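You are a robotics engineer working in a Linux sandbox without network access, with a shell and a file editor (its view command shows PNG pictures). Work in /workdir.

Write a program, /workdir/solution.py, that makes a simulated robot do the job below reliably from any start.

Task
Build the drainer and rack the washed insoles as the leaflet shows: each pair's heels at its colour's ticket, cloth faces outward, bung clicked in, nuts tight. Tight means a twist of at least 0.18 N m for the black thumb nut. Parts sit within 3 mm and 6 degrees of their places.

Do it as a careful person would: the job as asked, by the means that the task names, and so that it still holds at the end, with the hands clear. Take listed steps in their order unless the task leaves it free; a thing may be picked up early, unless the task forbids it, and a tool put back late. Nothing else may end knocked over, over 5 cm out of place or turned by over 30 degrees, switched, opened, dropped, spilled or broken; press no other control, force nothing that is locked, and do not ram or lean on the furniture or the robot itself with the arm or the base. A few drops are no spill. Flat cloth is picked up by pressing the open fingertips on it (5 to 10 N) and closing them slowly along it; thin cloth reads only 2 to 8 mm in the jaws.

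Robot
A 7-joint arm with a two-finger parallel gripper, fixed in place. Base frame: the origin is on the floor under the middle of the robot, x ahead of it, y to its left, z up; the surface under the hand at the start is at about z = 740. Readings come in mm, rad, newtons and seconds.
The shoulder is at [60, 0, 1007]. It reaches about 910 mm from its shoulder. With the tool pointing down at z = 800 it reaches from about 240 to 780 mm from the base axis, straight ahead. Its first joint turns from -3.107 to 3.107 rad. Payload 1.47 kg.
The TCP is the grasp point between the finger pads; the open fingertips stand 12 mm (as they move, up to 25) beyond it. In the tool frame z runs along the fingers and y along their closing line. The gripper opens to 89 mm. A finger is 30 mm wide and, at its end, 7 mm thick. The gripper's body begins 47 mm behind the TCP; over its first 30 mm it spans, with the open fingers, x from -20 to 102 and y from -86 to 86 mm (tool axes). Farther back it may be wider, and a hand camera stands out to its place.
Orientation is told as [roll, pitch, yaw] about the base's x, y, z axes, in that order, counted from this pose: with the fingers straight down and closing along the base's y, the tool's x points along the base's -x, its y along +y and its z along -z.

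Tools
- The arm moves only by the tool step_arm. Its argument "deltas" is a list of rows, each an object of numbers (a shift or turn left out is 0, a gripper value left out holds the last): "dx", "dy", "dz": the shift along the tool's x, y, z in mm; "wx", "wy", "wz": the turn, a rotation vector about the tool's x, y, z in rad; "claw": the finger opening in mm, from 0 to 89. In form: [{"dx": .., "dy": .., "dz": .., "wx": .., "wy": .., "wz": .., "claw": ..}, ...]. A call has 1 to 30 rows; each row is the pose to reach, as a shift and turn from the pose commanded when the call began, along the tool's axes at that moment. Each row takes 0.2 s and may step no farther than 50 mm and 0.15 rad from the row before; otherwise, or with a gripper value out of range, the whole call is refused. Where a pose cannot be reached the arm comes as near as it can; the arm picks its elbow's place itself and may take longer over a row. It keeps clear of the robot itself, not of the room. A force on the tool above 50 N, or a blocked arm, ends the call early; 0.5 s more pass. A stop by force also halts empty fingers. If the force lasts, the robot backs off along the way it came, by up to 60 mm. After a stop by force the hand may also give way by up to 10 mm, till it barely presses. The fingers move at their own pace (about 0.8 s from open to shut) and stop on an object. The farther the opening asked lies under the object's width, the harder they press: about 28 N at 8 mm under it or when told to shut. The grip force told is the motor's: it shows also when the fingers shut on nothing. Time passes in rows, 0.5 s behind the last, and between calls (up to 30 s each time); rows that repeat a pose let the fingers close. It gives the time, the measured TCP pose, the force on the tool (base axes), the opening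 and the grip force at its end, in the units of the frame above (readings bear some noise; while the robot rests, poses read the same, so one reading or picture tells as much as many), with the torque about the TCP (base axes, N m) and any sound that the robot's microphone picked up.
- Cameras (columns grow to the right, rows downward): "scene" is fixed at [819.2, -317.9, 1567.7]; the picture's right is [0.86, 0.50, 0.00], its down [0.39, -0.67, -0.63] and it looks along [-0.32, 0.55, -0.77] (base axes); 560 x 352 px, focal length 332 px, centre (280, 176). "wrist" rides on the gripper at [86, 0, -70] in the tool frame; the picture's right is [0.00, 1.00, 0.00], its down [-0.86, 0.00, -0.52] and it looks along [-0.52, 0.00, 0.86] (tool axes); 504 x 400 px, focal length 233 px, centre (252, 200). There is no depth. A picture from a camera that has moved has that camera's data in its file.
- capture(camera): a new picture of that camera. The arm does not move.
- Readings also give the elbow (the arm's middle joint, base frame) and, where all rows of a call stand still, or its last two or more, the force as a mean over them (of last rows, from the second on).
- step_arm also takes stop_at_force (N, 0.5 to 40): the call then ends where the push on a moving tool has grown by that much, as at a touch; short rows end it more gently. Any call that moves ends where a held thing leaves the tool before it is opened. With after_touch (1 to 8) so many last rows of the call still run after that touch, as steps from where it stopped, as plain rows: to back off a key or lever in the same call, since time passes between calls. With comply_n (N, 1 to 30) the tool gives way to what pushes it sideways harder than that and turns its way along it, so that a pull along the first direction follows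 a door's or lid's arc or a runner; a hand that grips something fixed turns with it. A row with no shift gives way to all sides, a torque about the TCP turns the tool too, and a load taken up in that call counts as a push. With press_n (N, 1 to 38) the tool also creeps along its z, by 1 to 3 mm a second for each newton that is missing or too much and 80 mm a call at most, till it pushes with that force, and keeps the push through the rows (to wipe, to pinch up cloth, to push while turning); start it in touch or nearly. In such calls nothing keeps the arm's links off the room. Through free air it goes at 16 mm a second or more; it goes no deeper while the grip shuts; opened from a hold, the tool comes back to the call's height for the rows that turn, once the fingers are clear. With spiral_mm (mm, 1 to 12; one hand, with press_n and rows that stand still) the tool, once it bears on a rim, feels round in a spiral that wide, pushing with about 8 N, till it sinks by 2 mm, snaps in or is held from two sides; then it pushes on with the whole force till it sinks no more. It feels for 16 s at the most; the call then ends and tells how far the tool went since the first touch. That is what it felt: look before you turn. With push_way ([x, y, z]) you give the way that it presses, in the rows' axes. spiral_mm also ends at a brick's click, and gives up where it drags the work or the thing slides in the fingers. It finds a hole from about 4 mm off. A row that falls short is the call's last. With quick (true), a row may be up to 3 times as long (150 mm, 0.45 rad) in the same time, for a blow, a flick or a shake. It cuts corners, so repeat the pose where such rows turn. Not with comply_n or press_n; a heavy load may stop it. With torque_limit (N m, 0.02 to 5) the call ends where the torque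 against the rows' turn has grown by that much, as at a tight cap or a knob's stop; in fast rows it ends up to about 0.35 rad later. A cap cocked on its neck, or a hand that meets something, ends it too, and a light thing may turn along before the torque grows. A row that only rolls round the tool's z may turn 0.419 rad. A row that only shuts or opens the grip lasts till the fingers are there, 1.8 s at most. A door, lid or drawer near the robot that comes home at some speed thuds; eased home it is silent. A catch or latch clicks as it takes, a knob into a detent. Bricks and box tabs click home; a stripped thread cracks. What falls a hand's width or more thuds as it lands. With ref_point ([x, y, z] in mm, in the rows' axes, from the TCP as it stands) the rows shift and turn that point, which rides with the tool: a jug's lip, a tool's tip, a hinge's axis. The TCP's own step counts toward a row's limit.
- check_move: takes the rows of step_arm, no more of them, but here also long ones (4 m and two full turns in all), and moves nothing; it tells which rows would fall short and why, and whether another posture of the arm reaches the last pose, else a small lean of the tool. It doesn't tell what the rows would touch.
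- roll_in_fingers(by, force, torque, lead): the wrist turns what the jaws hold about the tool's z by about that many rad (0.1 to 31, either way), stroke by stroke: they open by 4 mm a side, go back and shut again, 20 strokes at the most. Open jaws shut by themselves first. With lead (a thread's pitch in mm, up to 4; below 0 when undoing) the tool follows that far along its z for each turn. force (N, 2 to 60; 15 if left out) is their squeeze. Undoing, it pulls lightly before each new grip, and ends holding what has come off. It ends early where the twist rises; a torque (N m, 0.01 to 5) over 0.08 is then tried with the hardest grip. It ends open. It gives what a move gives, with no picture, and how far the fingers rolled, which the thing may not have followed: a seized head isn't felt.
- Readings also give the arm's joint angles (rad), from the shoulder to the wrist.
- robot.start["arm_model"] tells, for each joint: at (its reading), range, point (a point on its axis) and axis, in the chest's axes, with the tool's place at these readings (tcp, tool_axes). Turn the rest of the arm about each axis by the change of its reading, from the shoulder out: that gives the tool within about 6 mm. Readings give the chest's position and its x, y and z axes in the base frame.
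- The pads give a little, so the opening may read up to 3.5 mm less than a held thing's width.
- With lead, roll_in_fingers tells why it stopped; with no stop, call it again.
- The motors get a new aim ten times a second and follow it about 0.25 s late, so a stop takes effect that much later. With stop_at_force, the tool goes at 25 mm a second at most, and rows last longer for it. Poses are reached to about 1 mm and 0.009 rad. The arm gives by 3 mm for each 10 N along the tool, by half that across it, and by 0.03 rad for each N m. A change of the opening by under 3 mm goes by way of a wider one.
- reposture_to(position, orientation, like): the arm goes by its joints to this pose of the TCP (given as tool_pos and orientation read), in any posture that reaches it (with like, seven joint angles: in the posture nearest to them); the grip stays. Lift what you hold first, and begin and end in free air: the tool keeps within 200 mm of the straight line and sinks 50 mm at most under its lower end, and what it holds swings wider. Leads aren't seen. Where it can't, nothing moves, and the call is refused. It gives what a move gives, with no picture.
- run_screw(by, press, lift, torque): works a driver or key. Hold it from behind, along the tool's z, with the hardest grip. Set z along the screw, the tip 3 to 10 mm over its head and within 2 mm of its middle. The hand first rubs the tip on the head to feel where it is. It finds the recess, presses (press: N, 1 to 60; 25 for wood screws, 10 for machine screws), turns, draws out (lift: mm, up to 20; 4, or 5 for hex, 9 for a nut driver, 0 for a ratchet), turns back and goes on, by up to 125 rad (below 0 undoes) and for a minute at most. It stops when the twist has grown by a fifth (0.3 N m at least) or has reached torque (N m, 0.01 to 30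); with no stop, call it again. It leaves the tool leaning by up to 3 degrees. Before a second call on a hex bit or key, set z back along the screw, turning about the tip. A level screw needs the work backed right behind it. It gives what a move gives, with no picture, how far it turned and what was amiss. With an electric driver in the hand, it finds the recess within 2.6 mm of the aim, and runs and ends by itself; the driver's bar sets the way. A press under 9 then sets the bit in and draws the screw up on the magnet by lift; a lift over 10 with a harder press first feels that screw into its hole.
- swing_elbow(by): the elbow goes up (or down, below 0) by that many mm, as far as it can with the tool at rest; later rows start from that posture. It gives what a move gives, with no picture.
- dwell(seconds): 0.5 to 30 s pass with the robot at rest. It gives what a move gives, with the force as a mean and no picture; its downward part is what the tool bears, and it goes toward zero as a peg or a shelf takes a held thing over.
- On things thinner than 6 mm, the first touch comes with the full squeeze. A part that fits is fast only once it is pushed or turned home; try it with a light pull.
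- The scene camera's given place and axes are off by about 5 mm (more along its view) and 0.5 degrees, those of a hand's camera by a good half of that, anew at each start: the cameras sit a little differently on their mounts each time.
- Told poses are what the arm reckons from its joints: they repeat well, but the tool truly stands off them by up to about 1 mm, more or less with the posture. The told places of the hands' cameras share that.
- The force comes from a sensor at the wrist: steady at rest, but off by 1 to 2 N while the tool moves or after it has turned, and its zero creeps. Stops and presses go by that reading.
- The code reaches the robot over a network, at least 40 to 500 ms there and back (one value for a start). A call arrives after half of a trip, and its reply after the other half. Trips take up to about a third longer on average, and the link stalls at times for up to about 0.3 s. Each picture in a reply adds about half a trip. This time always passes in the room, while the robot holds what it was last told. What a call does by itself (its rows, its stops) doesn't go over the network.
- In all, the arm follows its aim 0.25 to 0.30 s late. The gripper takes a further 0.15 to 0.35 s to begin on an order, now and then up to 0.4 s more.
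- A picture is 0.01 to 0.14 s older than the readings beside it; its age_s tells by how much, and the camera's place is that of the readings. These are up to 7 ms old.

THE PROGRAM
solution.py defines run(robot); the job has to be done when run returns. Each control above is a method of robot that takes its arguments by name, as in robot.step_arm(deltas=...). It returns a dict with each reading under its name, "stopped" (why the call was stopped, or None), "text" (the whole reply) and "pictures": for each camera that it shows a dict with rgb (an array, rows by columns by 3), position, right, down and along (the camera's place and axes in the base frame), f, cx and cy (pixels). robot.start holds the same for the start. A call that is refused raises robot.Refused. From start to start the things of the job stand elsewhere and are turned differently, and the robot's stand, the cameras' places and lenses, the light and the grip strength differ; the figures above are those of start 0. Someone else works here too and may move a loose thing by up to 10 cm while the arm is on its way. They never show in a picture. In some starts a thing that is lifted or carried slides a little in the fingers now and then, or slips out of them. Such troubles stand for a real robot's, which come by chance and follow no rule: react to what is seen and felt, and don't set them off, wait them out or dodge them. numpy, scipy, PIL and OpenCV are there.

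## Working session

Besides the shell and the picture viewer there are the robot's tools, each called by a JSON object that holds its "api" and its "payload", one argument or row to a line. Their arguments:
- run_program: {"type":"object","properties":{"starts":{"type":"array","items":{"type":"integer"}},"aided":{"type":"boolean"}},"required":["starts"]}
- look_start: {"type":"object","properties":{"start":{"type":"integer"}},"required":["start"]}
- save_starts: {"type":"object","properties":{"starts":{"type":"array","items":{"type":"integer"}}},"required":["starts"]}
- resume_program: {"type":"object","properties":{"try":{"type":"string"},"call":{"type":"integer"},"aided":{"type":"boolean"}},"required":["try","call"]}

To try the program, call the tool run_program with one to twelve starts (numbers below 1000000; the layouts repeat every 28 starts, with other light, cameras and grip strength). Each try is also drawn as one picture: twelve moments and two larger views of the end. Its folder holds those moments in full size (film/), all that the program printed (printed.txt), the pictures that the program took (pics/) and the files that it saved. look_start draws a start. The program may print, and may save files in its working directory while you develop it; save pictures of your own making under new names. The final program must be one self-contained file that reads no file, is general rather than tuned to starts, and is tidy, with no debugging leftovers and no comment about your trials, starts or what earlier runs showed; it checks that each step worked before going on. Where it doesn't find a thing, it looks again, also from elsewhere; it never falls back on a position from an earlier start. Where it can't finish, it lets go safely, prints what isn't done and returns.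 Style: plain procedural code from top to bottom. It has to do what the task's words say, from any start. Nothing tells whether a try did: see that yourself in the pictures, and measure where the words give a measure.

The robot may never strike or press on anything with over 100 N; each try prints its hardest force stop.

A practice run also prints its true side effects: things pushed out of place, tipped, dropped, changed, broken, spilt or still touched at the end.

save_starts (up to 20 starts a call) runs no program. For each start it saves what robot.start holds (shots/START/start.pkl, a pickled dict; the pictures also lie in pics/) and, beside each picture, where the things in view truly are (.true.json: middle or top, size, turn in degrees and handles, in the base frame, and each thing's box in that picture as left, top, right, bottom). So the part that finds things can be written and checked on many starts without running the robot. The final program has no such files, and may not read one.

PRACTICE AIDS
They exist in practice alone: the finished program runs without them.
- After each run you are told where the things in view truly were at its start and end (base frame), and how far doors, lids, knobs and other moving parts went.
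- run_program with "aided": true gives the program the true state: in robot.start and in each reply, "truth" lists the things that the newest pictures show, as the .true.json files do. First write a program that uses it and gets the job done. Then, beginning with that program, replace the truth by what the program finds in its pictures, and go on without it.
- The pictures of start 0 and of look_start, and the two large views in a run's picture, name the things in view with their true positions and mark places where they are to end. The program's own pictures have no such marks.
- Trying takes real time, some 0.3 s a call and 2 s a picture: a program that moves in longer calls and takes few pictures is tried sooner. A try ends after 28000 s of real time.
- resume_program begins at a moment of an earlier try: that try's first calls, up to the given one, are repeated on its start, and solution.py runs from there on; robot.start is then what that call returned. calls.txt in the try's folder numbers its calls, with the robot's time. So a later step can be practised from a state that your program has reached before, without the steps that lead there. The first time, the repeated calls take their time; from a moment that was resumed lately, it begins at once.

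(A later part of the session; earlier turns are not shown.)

```bash
cd /workdir && cat src/e_arm.py src/f_plan.py src/g_job.py
```

```text
# ---------------------------------------------------------------- moving the arm

def bearing_of(point):
    return np.arctan2(point[1] - SHOULDER[1], point[0] - SHOULDER[0])


def tool_at(point, heading, pitch=0.0):
    """The tool at a point, its camera toward the heading and its fingers pitched that way."""
    return pose(*point, heading) @ DOWN @ twist(turn=(0, pitch, 0))


def posture(tool):
    """For a tool pose with the elbow up: the joint angles, the arm's stretch and points along its outer links."""
    axis = tool[:3, 2]
    flange = tool[:3, 3] - 246.8 * axis - SHOULDER
    forearm = unit(flange)
    for _ in range(8):
        link = unit(forearm - axis * (forearm @ axis))
        wrist = flange - 76 * link
        swing = np.arctan2(wrist[1], wrist[0])
        bend = np.arccos(np.clip((wrist @ wrist - 297.7 ** 2 - 351.2 ** 2) / (2 * 297.7 * 351.2), -1, 1))
        upper = np.arctan2(norm(wrist[:2]), wrist[2]) - np.arctan2(351.2 * np.sin(bend), 297.7 + 351.2 * np.cos(bend))
        outward, up = np.array([np.cos(swing), np.sin(swing), 0]), np.array([0, 0, 1.0])
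        forearm = np.sin(upper + bend + 0.2225) * outward + np.cos(upper + bend + 0.2225) * up
    across, hinge = np.cross(up, outward), np.cross(link, axis)
    joints = [swing, upper - 0.1773, 0, bend + 0.3998, np.arctan2(np.cross(across, hinge) @ forearm, across @ hinge),
              np.arccos(np.clip(forearm @ axis, -1, 1)), np.arctan2(-hinge @ tool[:3, 0], link @ tool[:3, 0])]
    elbow = 297.7 * (np.sin(upper) * outward + np.cos(upper) * up)
    links = np.vstack([np.linspace(flange + 70 * axis, flange, 3), np.linspace(wrist, elbow, 7)]) + SHOULDER
    return np.array(joints), norm(wrist), links


def strain(tool):
    """How awkward a tool pose is for the arm; infinite where it is out of reach."""
    joints, stretch, links = posture(tool)
    folded = norm((links[3] - SHOULDER)[:2]) < 95 or abs(joints[0] - bearing_of(tool[:3, 3])) > 1
    wrung = abs(joints[4]) > 2.5 or not 0.2 + 0.2 * abs(joints[4]) < joints[5] < 2.9 or abs(joints[6]) > 2.95
    if not 140 < stretch < 641 or wrung or folded:
        return np.inf
    return (max(stretch - 620, 0) / 25) ** 2 + 0.02 * abs(joints[6]) + 0.1 * abs(joints[4]) + max(tool[2, 2] + 0.5, 0)


def within_reach(tool):
    """The pose drawn toward the shoulder's axis as far as the arm's length asks."""
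    inward = pose(*(-4 * unit((tool[:3, 3] - SHOULDER)[:2])))
    for _ in range(100):
        if posture(tool)[1] < 641:
            break
        tool = inward @ tool
    return tool


def note(reply):
    tool = twist(reply['tool_pos'], Rotation.from_euler('xyz', reply['orientation']).as_rotvec())
    STATE.update(tool=tool @ pose(yaw=np.pi) @ DOWN, opening=reply['gripper_width'], force=np.array(reply['ft_force']),
                 torque=np.array(reply['wrist_torque']), joints=np.array(reply['joint angles']))
    dev_note(reply) #DEV
    return reply


def line(start, goal, pace):
    """Poses in even steps of at most pace (mm) from the start to the goal."""
    whole = inv(start) @ goal
    count = int(max(norm(whole[:3, 3]) / pace, norm(turn_of(whole)) / 0.14)) + 1
    return [start @ twist(whole[:3, 3] * part, turn_of(whole) * part) for part in np.arange(1, count + 1) / count]


def follow(path, claw=None, **options):
    """Run the tool through the poses and keep track of the pose commanded."""
    for first in range(0, len(path), 30):
        poses = path[first:first + 30]
        steps = [inv(STATE['aim']) @ frame for frame in poses]
        rows = [dict(zip(('dx', 'dy', 'dz', 'wx', 'wy', 'wz'), map(float, (*step[:3, 3], *turn_of(step)))),
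                     **({} if claw is None else dict(claw=float(claw)))) for step in steps]
        reply = note(STATE['robot'].step_arm(deltas=rows, **options))
        STATE['aim'] = poses[-1].copy()
        lag = inv(STATE['aim']) @ STATE['tool']
        if reply['stopped'] or 'press_n' in options or norm(lag[:3, 3]) > 15:
            axis = STATE['tool'][:3, 2]
            STATE['aim'] = (STATE['tool'] if norm(turn_of(lag)) > 0.03 else STATE['aim']).copy()
            STATE['aim'][:3, 3] = STATE['tool'][:3, 3] - 0.15 * (STATE['force'] + axis * (STATE['force'] @ axis))
            break
    check_grip()
    return reply


def check_grip():
    held = STATE['held']
    if held is not None and STATE['opening'] < 0.6 * STATE['width']:
        held['pose'] = STATE['tool'] @ STATE['in_hand']
        STATE.update(held=None, fell=True)
        raise RuntimeError('it slipped out of the fingers')


def move(goal, pace=45.0):
    """Move in a straight line through free air."""
    for _ in range(2):
        if follow(line(STATE['aim'], goal, pace))['stopped']:
            raise RuntimeError('a move was stopped')
        if norm(STATE['tool'][:3, 3] - goal[:3, 3]) < 3.5:
            return
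        STATE['aim'] = STATE['tool']
    raise RuntimeError('a move fell short')


def feel(goal, force, pace=4.0):
    """Move toward the goal till the push grows by the force; tell whether it did."""
    return bool(follow(line(STATE['aim'], goal, pace), stop_at_force=force)['stopped'])


def settle(goal, points, tolerance=0.5):
    """Trim the pose till the given points (tool frame) stand over their goals."""
    for _ in range(4):
        error = apply(goal, points) - apply(STATE['tool'], points)
        dev('  settle', error.ravel()) #DEV
        if norm(error[:, :2], axis=1).max() < tolerance and abs(error[:, 2]).max() < 1:
            break
        lag = inv(STATE['tool']) @ goal
        follow([STATE['aim'] @ twist(np.clip(0.8 * lag[:3, 3], -4, 4), np.clip(0.8 * turn_of(lag), -0.05, 0.05))])


def set_claw(opening):
    follow([STATE['aim']], claw=np.clip(opening, 0, 89))


def tool_of(joints):
    """The tool's pose at the given joint angles."""
    arm, frame = STATE['arm'], pose(z=SHOULDER[2])
    for angle, at, point, axis in zip(joints, arm['at'], np.array(arm['point']), np.array(arm['axis'])):
        frame = frame @ twist(point, unit(axis) * (angle - at)) @ pose(*-point)
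    return frame @ twist(arm['tcp'], turn_of(np.array(arm['tool_axes']).T))


def clearance(tool, obstacles):
    """How near the hand, the forearm and what is held come to the obstacles and the table."""
    held, links = STATE['held'], posture(tool)[2]
    high = obstacles[obstacles[:, 2] > links[:, 2].min() - 80]
    room = [gaps(hand_boxes(STATE['opening']), apply(inv(tool), obstacles)).min(),
            lowest_of(tool, STATE['opening']).min() - STATE['table'],
            norm(links[:, None] - high, axis=2).min(initial=999) - 45]
    if held is not None:
        frame = tool @ STATE['in_hand']
        room += [gaps(bounds_of(held)[None], apply(inv(frame), obstacles))[0],
                 apply(frame, held['points'])[:, 2].min() - STATE['table'] - 15]
    return min(room)


def swing_to(goal, splits=3):
    """Go by the joints, with the elbow up; a swing that is refused or would pass near something goes in two."""
    robot, joints, obstacles = STATE['robot'], posture(goal)[0], obstacles_for(STATE['held'])
    between = [tool_of(angles) for angles in np.linspace(STATE['joints'], joints, 17)]
    room = [clearance(frame, obstacles) for frame in between]
    if not splits or min(room) > min(28, room[0] - 5, room[-1] - 5):
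        angles = Rotation.from_matrix((goal @ DOWN @ pose(yaw=np.pi))[:3, :3]).as_euler('xyz')
        try:
            reply = note(robot.reposture_to(position=goal[:3, 3].tolist(), orientation=angles.tolist(),
                                            like=joints.tolist()))
            STATE['aim'] = STATE['tool'] if reply['stopped'] else goal
            check_grip()
            if reply['stopped']:
                raise RuntimeError(f"a swing was stopped ({reply['stopped']})")
            return
        except robot.Refused:
            dev('  refused', splits, STATE['joints'], joints) #DEV
            if not splits:
                move(goal)
                return
    dev('  split', min(room)) #DEV
    level = (between[0][2, 3] + between[-1][2, 3]) / 2
    swing_to(within_reach(raised(between[8], max(level - between[8][2, 3], 0) + 12 * splits)), splits - 1)
    swing_to(goal, splits - 1)


def way_up(tool, hang):
    """Poses from the tool's up to where something that hangs so far below it clears the rods and a comb on end."""
    tops = [STATE['table'] + ROD_TOP] + [item['pose'][2, 3] + 120 for item in others_than(STATE['held']) if on_end(item)]
    rise = max(max(tops) + 40 + hang - tool[2, 3], 0)
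    return [within_reach(raised(tool, height)) for height in np.linspace(0, rise, int(np.ceil(rise / 36)) + 1)]


def hang_of(tool):
    """How far the hand and what it holds reach below the TCP."""
    lowest = lowest_of(tool, 20).min() - 5
    if STATE['held'] is not None:
        lowest = min(lowest, apply(tool @ STATE['in_hand'], STATE['held']['points'])[:, 2].min())
    return tool[2, 3] - lowest


def climb():
    path = way_up(STATE['aim'], hang_of(STATE['aim']))[1:]
    if path and follow(path)['stopped']:
        raise RuntimeError('the way up was stopped')


def lowest_clear(tool, obstacles):
    """The least height at which the loaded tool has room there."""
    height = STATE['table'] + hang_of(tool) + 320
    for step in (160, 80, 40, 20, 10, 5):
        if clearance(within_reach(raised(tool, height - step - tool[2, 3])), obstacles) > 24:
            height -= step
    return height


def inland(points):
    """How far points lie within the part of the table that the things were found on."""
    corners = STATE['spread'][:, 0]
    inward = unit(np.roll(corners, -1, 0) - corners) @ [[0, 1], [-1, 0]]
    return (points[..., :2] @ inward.T - np.sum(corners * inward, 1)).min(-1)


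def carry(goal):
    """Bring the held part to the goal, round what is tall and low over the rest; tell whether it got there."""
    start, joints, obstacles, routes = STATE['aim'], posture(goal)[0], obstacles_for(STATE['held']), []
    count = int(max(norm((goal - start)[:2, 3]) / 25, abs(joints - STATE['joints']).max() / 0.12)) + 2
    arc = [start] + [tool_of(angles) for angles in np.linspace(STATE['joints'], joints, count)[1:-1]] + [goal]
    for bulge in (0, 60, -60, 120, -120)[:1 + 2 * (count // 7)]:
        way = [pose(*out * unit((frame[:3, 3] - SHOULDER)[:2])) @ frame
               for frame, out in zip(arc, bulge * np.sin(np.linspace(0, np.pi, count)))]
        if not bulge or all(inland(frame[:3, 3]) > 40 and strain(frame) < 1 for frame in way[2:-2]):
            heights = maximum_filter1d([lowest_clear(frame, obstacles) for frame in way], 3)
            heights = np.minimum(np.maximum.accumulate(heights), np.maximum.accumulate(heights[::-1])[::-1])
            routes.append((heights.mean() + abs(bulge) / 10,
                           [within_reach(raised(frame, z - frame[2, 3])) for frame, z in zip(way, heights)]))
    way = [start] + min(routes, key=lambda route: route[0])[1] + [goal]
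    path = [frame for here, there in zip(way, way[1:]) for frame in line(here, there, 32)]
    dev('  carry', len(path), np.int32([r[0] - STATE['table'] for r in routes]), np.int32([f[2, 3] - STATE['table'] for f in way])[::3]); path = dev_carry(path) #DEV
    if follow(path)['stopped']:
        raise RuntimeError('the way was stopped')
    dev('  settle carried', STATE['joints'] - joints) #DEV
    return norm((STATE['tool'] - goal)[:3, 3]) < 4 and abs(STATE['joints'] - joints).max() < 0.8


def travel(goal):
    """Go to the goal; the empty hand goes up, over everything and down."""
    if STATE['held'] is not None and carry(goal):
        return
    climb()
    path = way_up(goal, hang_of(goal))[::-1]
    swing_to(path[0])
    if path[1:] and follow(path[1:])['stopped']:
        raise RuntimeError('the way down was stopped')


def look():
    note(STATE['robot'].dwell(seconds=0.5))
    check_grip()
    picture = STATE['robot'].capture(camera='wrist')['pictures']['wrist']
    if STATE['held'] is not None:
        STATE['held']['pose'] = STATE['tool'] @ STATE['in_hand']
    dev_look() #DEV
    return view_of(picture, STATE['tool'], STATE['opening'])


def look_from(tool):
    travel(within_reach(tool))
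    return look()


# ---------------------------------------------------------------- choosing grips

@functools.lru_cache
def hand_boxes(opening):
    """The hand as boxes in the tool frame (least and greatest corner): four for the fingers, two for their links."""
    half, tip = opening / 2, fingertip(opening)
    boxes = [[(-wide, side * half, low), (wide, side * (half + thick), high)] for wide, thick, low, high in
             ((15, 9, tip - 24, tip), (15, 14, tip - 45, tip - 24), (20, 42, -100, tip - 45)) for side in (-1, 1)]
    boxes += [[(-38, -52, -150), (38, 52, -47)], [(-58, -52, -125), (-35, 52, -72)],
              [(35, -24, -150), (99, 24, -58)], [(35, -24, -150), (114, 24, -76)]]
    return np.sort(np.array(boxes, float), 1)


def gaps(boxes, points):
    """For each box how near the points come to it; below 0 where one is inside."""
    outside = np.maximum(boxes[:, None, 0] - points, points - boxes[:, None, 1])
    return (norm(np.maximum(outside, 0), axis=2) + np.minimum(outside.max(2), 0)).min(1, initial=99)


def obstacles_for(part):
    """Points on all the other things, on the pegs of the posts' stand and on the robot's own foot."""
    foot = [np.c_[circle(75, *SHOULDER[:2]), np.full(20, z)] for z in np.arange(STATE['table'], SHOULDER[2] + 60, 20)]
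    pegs = [apply(item['pose'], lattice((-33, -27, 27, 33), (-3, 3), range(10, 56, 9)))
            for item in THINGS if item['kind'] == 'stand']
    return np.vstack(foot + pegs + [apply(item['pose'], item['points']) for item in others_than(part)])


def lowest_of(tool, opening):
    """The height of the lowest corner of each of the hand's boxes."""
    return tool[2, 3] + (hand_boxes(opening) * tool[2, :3]).min(1).sum(1)


def crowding(tool, opening, obstacles):
    """A cost for how near the hand and arm come to the obstacles and the table; infinite where they would touch."""
    boxes, local = hand_boxes(opening), apply(inv(tool), obstacles)
    near = gaps(boxes, local[np.all((local > (-80, -110, -170)) & (local < (140, 110, 45)), 1)])
    lowest = lowest_of(tool, opening) - STATE['table']
    lowest[:4] -= ground_at(apply(tool, lattice((-15, 15), (-opening / 2 - 8, opening / 2 + 8), [fingertip(opening)])))
    links = posture(tool)[2]
    high = obstacles[obstacles[:, 2] > links[:, 2].min() - 80]
    body = min(near[4:].min(), lowest[4:].min() - FLOOR, links[:, 2].min() - STATE['table'] - 58,
               norm(links[:, None] - high, axis=2).min(initial=999) - 58)
    if near[:4].min() < 0.5 or lowest[:4].min() < 0.5 or body < 4:
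        return np.inf
    lacking = np.subtract((4, 4, 2, 16), (near[:2].min(), near[:4].min(), lowest[:4].min(), body))
    return np.maximum(lacking, 0) @ (0.4, 0.1, 0.3, 0.06)


def backed(tool, distance):
    """The tool drawn back along its pads, as nearly upward as they allow."""
    slope = tool[2, 1]
    return pose(*distance * unit((0, 0, 1) - slope * tool[:3, 1] - slope ** 2 * tool[:3, 2])) @ tool


def visit_cost(tool, opening, obstacles, height):
    """The cost of a tool pose and of the way to it from above, which is straight up to the given height."""
    if lowest_of(tool, opening).min() < STATE['table']:
        return np.inf
    cost, worst = strain(tool) + strain(raised(tool, height)), 0
    for frame in [tool, backed(tool, 16)] + way_up(backed(tool, 32), 100) if cost < np.inf else []:
        worst = max(worst, crowding(frame, opening, obstacles) if strain(frame) < np.inf else np.inf)
        if worst == np.inf:
            break
    return cost + worst


def grip_at(x, low, heading, pitch, corner, width):
    """The tool with its fingertips down to the given height; pitched, they meet the part toward their lower corner."""
    corner *= np.clip(pitch / 0.4, -1, 1)
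    place = (x, 0, low + (15 - abs(corner)) * abs(np.sin(pitch)))
    return tool_at(place, heading, pitch) @ pose(corner, 0, -fingertip(width))


def grips_of(part):
    """Ways to hold a part, cheapest first: cost, the tool's pose in the part's frame, and the width gripped."""
    kind = part['kind']
    if kind == 'insole':
        top = np.array(SOLE[4:19]) * PAIRS[part['colour']] / 258
        spots = [(abs(x - 30) / 150, x, np.interp(x, *top.T) - 24, 0, 6) for x in (-75, -45, -15, 30, 45, 60, 75)]
    elif kind in ROUND:
        low, width = dict(bung=(10.5, 15), nut=(2.5, 27), post=(104, 18))[kind]
        spots = [(0, 0, low, yaw, width) for yaw in np.arange(12) * np.pi / 12]
    else:
        spots = dict(comb=[(abs(x) / 60, x, 22, 0, 14) for x in range(-112, 113, 28)],
                     handle=[(abs(x) / 60, x, 2, 0, 26) for x in range(-60, 61, 30)],
                     ticket=[(0, 0, 19, 0, 6), (1, 0, 19, np.pi / 2, 24)])[kind]
    pitches = 0.14 * (np.arange(-2, 6) if kind in HALF_SPAN else np.arange(-6, 8))
    grips = [(cost + 1.5 * abs(pitch), grip_at(x, low, yaw + flip, pitch, 0 if kind == 'insole' else 7, width), width)
             for cost, x, low, yaw, width in spots for flip in (0, np.pi) for pitch in pitches]
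    return sorted(grips, key=lambda grip: grip[0])


def fallen_grips(part):
    """More ways to hold a fallen part, from all round; a corner of the pads leaves room to turn it up."""
    # Each spot: cost, the point gripped, the axis of closing, the width, and how far it is from the pads' middle and tip.
    size = PAIRS.get(part['colour'], 0) / 258
    spots = dict(bung=[(0, (0, 0, 7.5), 0, 22, 7, 3)],
                 insole=[(1, (x * size, 0, z * size), 1, 6, 0, -depth) for depth in (4, 18)
                         for x, z in ((-100, 29), (62, 56), (100, 48))] + [(2, (110 * size, 0, 46 * size), 2, 74 * size, 0, 2)]
                 + [(-x / 100, (x, 0, 29 * size), 2, 58 * size, corner, 1.2) for x in (-25, -55, -85) for corner in (0, 13)],
                 nut=[(1.5, (0, 0, z), 0, 27, 4.5, 1) for z in (2.7, 10)]
                 + [(0, (0, 0, 6.3), 0, 27, corner, 3.5) for corner in (0, 7)],
                 post=[(abs(z - 115) / 100, (0, 0, z), 0, 18, 10, 4.5) for z in (115, 90, 65, 40, 15)],
                 ticket=[(0, (0, 0, 30), 0, 24, 13.5, 1.2), (1, (0, 0, 10), 0, 24, 10, 1.2),
                         (1, (0, 0, 20), 2, 40, 6, 1.2), (0, (0, 0, 30), 1, 6, 8, 4), (1, (0, 0, 10), 1, 6, 8, 4)],
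                 comb=[(abs(x) / 40, (x, 0, 24), axis, width, corner, 5) for x in range(-112, 113, 28)
                       for axis, width, corner in ((2, 48, 0), (2, 48, 10), (1, 14, 0))],
                 handle=[(abs(x) / 60, (x, 0, 6), axis, width, 0, 4) for x in range(-120, 121, 30)
                         for axis, width in ((1, 26), (2, 12))]).get(part['kind'], [])
    across = pose(yaw=np.pi / 2), np.eye(4), twist(turn=(np.pi / 2, 0, 0))
    return [(1 + cost, pose(*point) @ across[axis] @ tool_at((0, 0, 0), flip, pitch)
             @ pose(side, 0, depth - fingertip(width)), width) for cost, point, axis, width, corner, depth in spots
            for flip in (0, np.pi) for side in {-corner, corner} for pitch in np.arange(-44, 44) * np.pi / 44]


def rough_grips(part):
    """Grips from above across a small part in any direction, to get it out of a tight place; it may turn in the jaws."""
    points, grips = apply(part['pose'], part['points']), []
    low = max(points[:, 2].min() + 1.8, points[:, 2].max() - 15)
    for heading, pitch, side in lattice(np.arange(24) * np.pi / 12, np.arange(-3, 4) * 0.14, (-12, -6, 0, 6, 12)):
        frame = pose(*middle_of(part)[:2], 0, heading)
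        width = 2 * round(abs(apply(inv(frame), points)[:, 1]).max())
        tool = frame @ grip_at(side, low, 0, pitch, 13, width)
        grips.append((2 + 3 * abs(pitch) + abs(side) / 10, inv(part['pose']) @ tool, width))
    return grips


def turns_of(part):
    """The ways in which a part may be turned as it goes into its seat; an insole may only lean a little."""
    if part['kind'] == 'insole':
        return [twist((0, 14 * lean, 0), (lean, 0, 0)) for lean in (0, -0.035, 0.035)]
    count = 24 if part['kind'] in ROUND else 2
    return [pose(yaw=2 * np.pi * i / count) for i in range(count)]


def leaned(grip, lean, width):
    """The grip leaned sideways about its fingertips, which reaches farther."""
    tips = pose(z=fingertip(width))
    return grip @ tips @ twist((0, 0, -min(width / 2 + 6, 16) * abs(lean)), (lean, 0, 0)) @ inv(tips)


def may_end(part, tool, width):
    """Whether a part might be set down with the tool so: not leaning too far, and above the table."""
    return (abs(tool[2, 1]) < (0.9 if part['kind'] == 'insole' else 0.6) and tool[2, 2] < 0.3
            and lowest_of(tool, width).min() > STATE['table'] + 0.5)


def choose_grip(part, grips, targets, height, leans=(0,), least=np.inf):
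    """The cheapest way to hold a part that serves both where it is and at one of the targets, or None."""
    obstacles, plan, lift, arrivals = obstacles_for(part), None, FREEING.get(part['kind'], 20), {}
    tools = [(cost + 10 * abs(lean) + 3 * abs((part['pose'] @ grip)[2, 1]), grip, width, lean)
             for cost, grip, width in grips if (part['pose'] @ grip)[2, 2] < 0.3
             and any(may_end(part, target @ grip, width) for target in targets)
             and gaps(hand_boxes(width)[6:], apply(inv(grip), part['points'])).min() > 3
             for lean in leans if abs(lean) * width < 2 or part['colour'] not in PAIRS]
    for cost, grip, width, lean in sorted(tools, key=lambda tool: tool[0]):
        tool = part['pose'] @ leaned(grip, lean, width)
        if cost > 0.75 * least:
            break
        if lowest_of(tool, width).min() < STATE['table'] or crowding(tool, width, obstacles) == np.inf:
            continue
        taking, opening = min((visit_cost(tool, width + play, obstacles, lift) + tightness, min(width + play, 89))
                              for play, tightness in ((5, 1), (10, 0.05), (20, 0)))
        cost += taking + sum(2 for miss in part['misses']
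                             if norm((tool - miss)[:3, 3]) < 12 and abs(tool[:3, 1] @ miss[:3, 1]) > 0.9)
        for target in targets if cost < least else ():
            end = target @ grip
            key = tuple(np.round(end, 2).ravel())
            if key not in arrivals:
                arrivals[key] = visit_cost(end, width + 10, obstacles, height) if may_end(part, end, width) else np.inf
                arrivals[key] += 40 * abs(end[2, 1]) * (part['kind'] != 'insole' or target[2, 2] > 0.9)
            if cost + arrivals[key] < least:
                least, plan = cost + arrivals[key], dict(grip=grip, lean=lean, width=width, opening=opening, target=target)
    dev(' plan', least, plan and (plan['grip'][:3, 3], np.arcsin(plan['grip'][2, 0]), plan['lean'])) #DEV
    return plan


def present_rest(part):
    """The part tilted as it is now, resting with its middle over the origin."""
    lowest = apply(part['pose'], part['points'])[:, 2].min()
    return pose(yaw=-yaw_of(part['pose'])) @ pose(*-middle_of(part)[:2], -lowest) @ part['pose']


def spins_for(part, rest):
    """The turns about the upright with which a part at rest takes up about the same room."""
    count = 2 if np.ptp(apply(rest, part['points'])[:, :2], axis=0).max() > 60 else 8
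    return [pose(yaw=2 * np.pi * i / count) for i in range(count)]


def free_spots(part, rest):
    """Poses for a part at rest on the bare table, spread out between the other things, the roomiest first."""
    obstacles, points, spots, spread = obstacles_for(part), apply(rest, part['points']), [], []
    bounds = np.array([[(*points.min(0)[:2], -9), (*points.max(0)[:2], 999)]])
    corners = lattice(*bounds[0].T[:2], [0])
    for radius, bearing, yaw in lattice(range(360, 641, 40), STATE['ahead'] + np.arange(-1.2, 1.2, 0.05), np.arange(6)):
        frame = pose(*SHOULDER[:2], STATE['table'], bearing) @ pose(radius, yaw=yaw * np.pi / 6)
        if inland(apply(frame, corners)).min() > 5 and not ground_at(frame[:3, 3]):
            room = gaps(bounds, apply(inv(frame), obstacles))[0]
            if room > 14:
                spots.append((min(room, 60) - norm(frame[:2, 3] - part['pose'][:2, 3]) / 30, frame))
    for _, frame in sorted(spots, key=lambda spot: -spot[0]):
        if len(spread) < 8 and all(norm(frame[:3, 3] - other[:3, 3]) > 50 for other in spread):
            spread.append(frame)
    spots = [frame @ turn @ rest for frame in spread for turn in spins_for(part, rest)]
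    # A small part that lies with its top toward the robot is the easiest to turn up.
    return [spot for spot in spots if part['kind'] in HALF_SPAN
            or spot[:2, 2] @ unit((SHOULDER - spot[:3, 3])[:2]) > 0.7 * norm(spot[:2, 2]) - 0.01]


# ---------------------------------------------------------------- the first look round

def first_of(kind):
    return next(item for item in THINGS if item['kind'] == kind)


def sweep(bearings, radius, height, pitch):
    bearings = bearings - max(bearings.max() - MAST, 0)
    return [look_from(tool_at((*(SHOULDER[:2] + radius * np.array([np.cos(bearing), np.sin(bearing)])),
                               STATE['table'] + height), bearing, pitch)) for bearing in bearings]


def seek(item, views):
    """Search the whole table for a thing, looking again from elsewhere where the views don't show it."""
    ahead = STATE['ahead']
    centre = SHOULDER + 400 * np.array([np.cos(ahead), np.sin(ahead), 0])
    for radius in (430, 580, None):
        score = search(item, views, centre, 760)
        dev('found', item['kind'], score, show(item['pose']), item['pose'][2, 2]) #DEV
        if score > 0.13:
            return
        if radius:
            views += sweep(ahead + np.linspace(-1.3, 1.1, 7), radius, 290, 0.5)
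    raise LookupError(f"no {item['kind']} was found")


def find(kind, views):
    item = model(kind)
    seek(item, views)
    THINGS.append(item)
    return item


def calibrate(pan, views):
    """Find how the camera sits on the hand, and which way the pan faces, from views with the hand turned all round."""
    bearing, close, mount, tried = bearing_of(pan['pose'][:3, 3]), [], STATE['mount'], []
    for headings, out, height in (((2.2, 0.75, -0.75, -2.2), 70, 240), ((-2.36, -0.79, 0.79, 2.36), 0, 145)):
        for heading in np.add(bearing, headings):
            close.append(look_from(pose(*pan['pose'][:3, 3], heading) @ tool_at((out, 0, height), 0)))
        fit(pan, close, (6, 4))
    for frame in (pan['pose'], pan['pose'] @ pose(yaw=np.pi)):
        pan['pose'], STATE['mount'] = frame, mount
        score = fit(pan, close + best_views(pan, views), (6, 6, 4, 2, 1.5), (30, 30, 0.1, 1e-4, 1e-4, 0.3),
                    mount_slack=(3, 3, 3, 0.006, 0.006, 0.006))
        slots, bars = (colours_at(pan, close, lattice(np.add(SLOTS, x), [SLOT_Y], [RAIL + 0.1])) for x in (0, 28))
        tried.append((score + np.log(bars.mean() / slots.mean()), pan['pose'], STATE['mount']))
    _, frame, STATE['mount'] = max(tried, key=lambda entry: entry[0])
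    pan['pose'], STATE['table'] = pose(*frame[:3, 3], yaw_of(frame)), frame[2, 3]
    dev('calibrated', [t[0] for t in tried], show(pan['pose']), STATE['mount'][:3, 3]) #DEV


def look_into(tub):
    views = [look_from(tub['pose'] @ tool_at((-60, y, 240), 0, 0.35)) for y in (150, 0, -150)]
    fit(tub, views, (3, 2))
    return views


def survey():
    """Find every thing of the job."""
    STATE['ahead'] = ahead = bearing_of(STATE['tool'][:3, 3])
    views = sweep(ahead + np.linspace(-0.9, 0.7, 5), 470, 390, 0.45)
    balance_colours(views)
    pan = find('pan', views)
    STATE['ahead'] = ahead = bearing_of(pan['pose'][:3, 3])
    views += sweep(ahead + np.array([-0.65, -0.2, 0.25]), 520, 340, 0.8)
    calibrate(pan, views)
    for kind in ('leaflet', 'tub', 'stand'):
        holder = find(kind, views)
    THINGS.extend(dict(model('post'), pose=holder['pose'] @ pose(x, 0, 10), base=holder) for x in (-30, 30))
    for kind in ('strip', 'handle', 'bung', 'block', 'comb', 'comb', 'nut', 'nut'):
        find(kind, views)
    bung, block, tub, strip = map(first_of, ('bung', 'block', 'tub', 'strip'))
    if norm(bung['pose'][:2, 3] - block['pose'][:2, 3]) < 15:
        bung.update(pose=raised(block['pose'], 7), base=block)
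    close = look_into(tub)
    for insole in sort_by_colour('insole', tub, [pose(0, y, 8) for y in range(-98, 99, 28)], list(PAIRS) * 2, close):
        score = fit(insole, close, (4, 2), IN_SLOT, insole['pose'])
        insole['cloth'] = cloth_side(insole, close)
        dev('insole', insole['colour'], score, insole['cloth'], show(insole['pose'])) #DEV
    points = np.vstack([apply(item['pose'], item['points']) for item in THINGS])
    STATE['spread'] = cv2.convexHull(np.float32(points[points[:, 2] < STATE['table'] + 5, :2]))
    centre = strip['pose'][:3, 3]
    close = [look_from(tool_at(centre + (0, 0, 240), bearing_of(centre)))]
    fit(strip, close, (3, 2))
    tickets = sort_by_colour('ticket', strip, [pose(x, 0, 4) for x in (-66, -22, 22, 66)], list(PAIRS), close)
    dev('tickets', [(t['colour'], show(t['pose'])) for t in tickets], np.sort(STATE['costs'][:, :, 0])[:, :2].ravel()) #DEV
```

```bash
cd /workdir && cat src/h_track.py
```

```text
# ---------------------------------------------------------------- keeping track of things

def overview(point, heights=(245, 330)):
    """A view from above of what lies round a point, from the first of the heights at which the hand has room."""
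    outward, obstacles = (point - SHOULDER) * (1, 1, 0), obstacles_for(STATE['held'])
    pitch = np.clip((norm(outward) - 310) / 300, 0, 0.55)
    if STATE['held'] is None and STATE['opening'] < 80:
        climb()
        set_claw(89)
    for height in heights:
        place = SHOULDER[:2] + max(norm(outward) - 70 * pitch, 240) * unit(outward[:2])
        tool = within_reach(tool_at((*place, STATE['table'] + height), bearing_of(point), pitch))
        if visit_cost(tool, 89, obstacles, 0) < strain(tool) * 2 + 0.1:
            break
    return look_from(tool if STATE['held'] is None else way_up(tool, hang_of(tool))[-1])


def confirm(item, views, slack=None):
    """Refine the pose of a thing if the views show it there, and tell how well they do."""
    before = item['pose']
    score = fit(item, views, (6, 3, 2), *((slack, before) if slack else ()))
    if score < SEEN:
        set_pose(item, before)
    return score


def shift_since(item, before):
    return norm(apply(item['pose'], item['points']) - apply(before, item['points']), axis=1).max()


def recheck(item, views):
    """Tell whether the views show a free-standing thing, and follow it if it has been moved."""
    before = item['pose']
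    score, near = confirm(item, views), item['pose']
    if score < 0.45 or item['kind'] in ('comb', 'handle', 'strip'):
        if search(item, views, middle_of(item), 130) > 0.15 and agreement(item, views) > max(score + 0.02, SEEN):
            dev(' MOVED', item['kind'], score, STATE['tried'][0][2:], show(before), show(item['pose'])) #DEV
            score, near = agreement(item, views), item['pose']
    if item['kind'] != 'leaflet' and before[:3, 0] @ near[:3, 0] < 0:
        near = near @ pose(yaw=np.pi)
    set_pose(item, near)
    if shift_since(item, before) < 4:
        set_pose(item, before)
    if score < 0.45: dev(' weak', item['kind'], score) #DEV
    return score > SEEN


def views_round(point, offsets, heights=(245, 330)):
    """Views of a point from places that lie outward and leftward of it by the offsets."""
    return [overview(apply(pose(*point, bearing_of(point)), (*offset, 0)), heights) for offset in offsets]


def places_to_search(centre):
    """The centre, then places all over the table, the nearest first."""
    places = [apply(pose(*SHOULDER[:2], centre[2], bearing), (radius, 0, 0))
              for radius in (380, 600) for bearing in STATE['ahead'] + np.arange(-1.2, 1.2, 200 / radius)]
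    places = [place for place in places if inland(place) > -40 and bearing_of(place) < MAST - 0.25]
    return [centre] + sorted(places, key=lambda place: norm(place - centre))


def trace(part):
    """Find a loose part wherever and however it has come to lie; return the views of its surroundings."""
    before, centre, length, count = part['pose'], middle_of(part), size_of(part).max(), len(THINGS)
    heights, best = (100, 150, 245, 330) if length < 50 else (200, 245, 330), (0, before, [], [])
    try:
        for number, place in enumerate(places_to_search(centre)):
            wide = views_round(place, [(0, 0), (0, -130), (0, 130)])
            part['pose'] = pose(*place - centre) @ before
            if search_freely(part, wide, 140 + length / 3) > 0.4 and inland(middle_of(part)) > -150:
                dev(' trace', place[:2], STATE['tried'][0][3:], middle_of(part)) #DEV
                close = views_round(middle_of(part), [(0, -90), (0, 90), (-70, 0)], heights)
                score = search_freely(part, close + wide[:1], 20 + length / 2)
                dev(' close', STATE['tried'][0][3:], middle_of(part), part['pose'][2, :3]); dev_draw(close[-1], [part]) #DEV
                best = max(best, (score, part['pose'], close, wide), key=lambda entry: entry[0])
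                # What looked like the part stands in the list for now, so that it is not found twice.
                THINGS.append(dict(model(part['kind'], part['colour']), pose=part['pose']))
            if best[0] > max(0.8 - 0.07 * number, 0.55):
                _, part['pose'], close, wide = best
                break
        else:
            raise LookupError(f"the {part['colour']} {part['kind']} was not found again")
    finally:
        del THINGS[count:]
    set_top_end(part, close, before)
    return wide


def find_again(item):
    """Look for a standing thing from both sides of its place, then all over the table."""
    views = views_round(middle_of(item), [(0, -130), (0, 130)])
    if not recheck(item, views):
        seek(item, sweep(STATE['ahead'] + np.linspace(-1.1, 0.9, 6), 500, 290, 0.5))
        views = [overview(middle_of(item))]
        if not recheck(item, views):
            raise RuntimeError(f"the {item['kind']} was not found again")
    return views


def locate(part, disturbed=False):
    """Look whether a part, and what stands near it, is still in its place; find it again if not."""
    holder = part['base'] or part
    before, loose = holder['pose'], holder['kind'] in ENTRY
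    if on_end(part) and not disturbed:
        return
    views = [] if loose and (disturbed or part['kind'] == 'bung') else [overview(middle_of(part))]
    if not (views and recheck(holder, views)):
        views = trace(part) if loose else find_again(holder)
    for item in others_than(holder):
        near = norm((apply(item['pose'], item['points']) - middle_of(part))[:, :2], axis=1).min()
        if item['base'] is None and item is not STATE['held'] and near < 200:
            recheck(item, views)
    if holder['kind'] == 'tub' and shift_since(holder, before) > 1:
        views = look_into(holder)
        for insole in [item for item in THINGS if item['base'] is holder]:
            confirm(insole, views, IN_SLOT)
```

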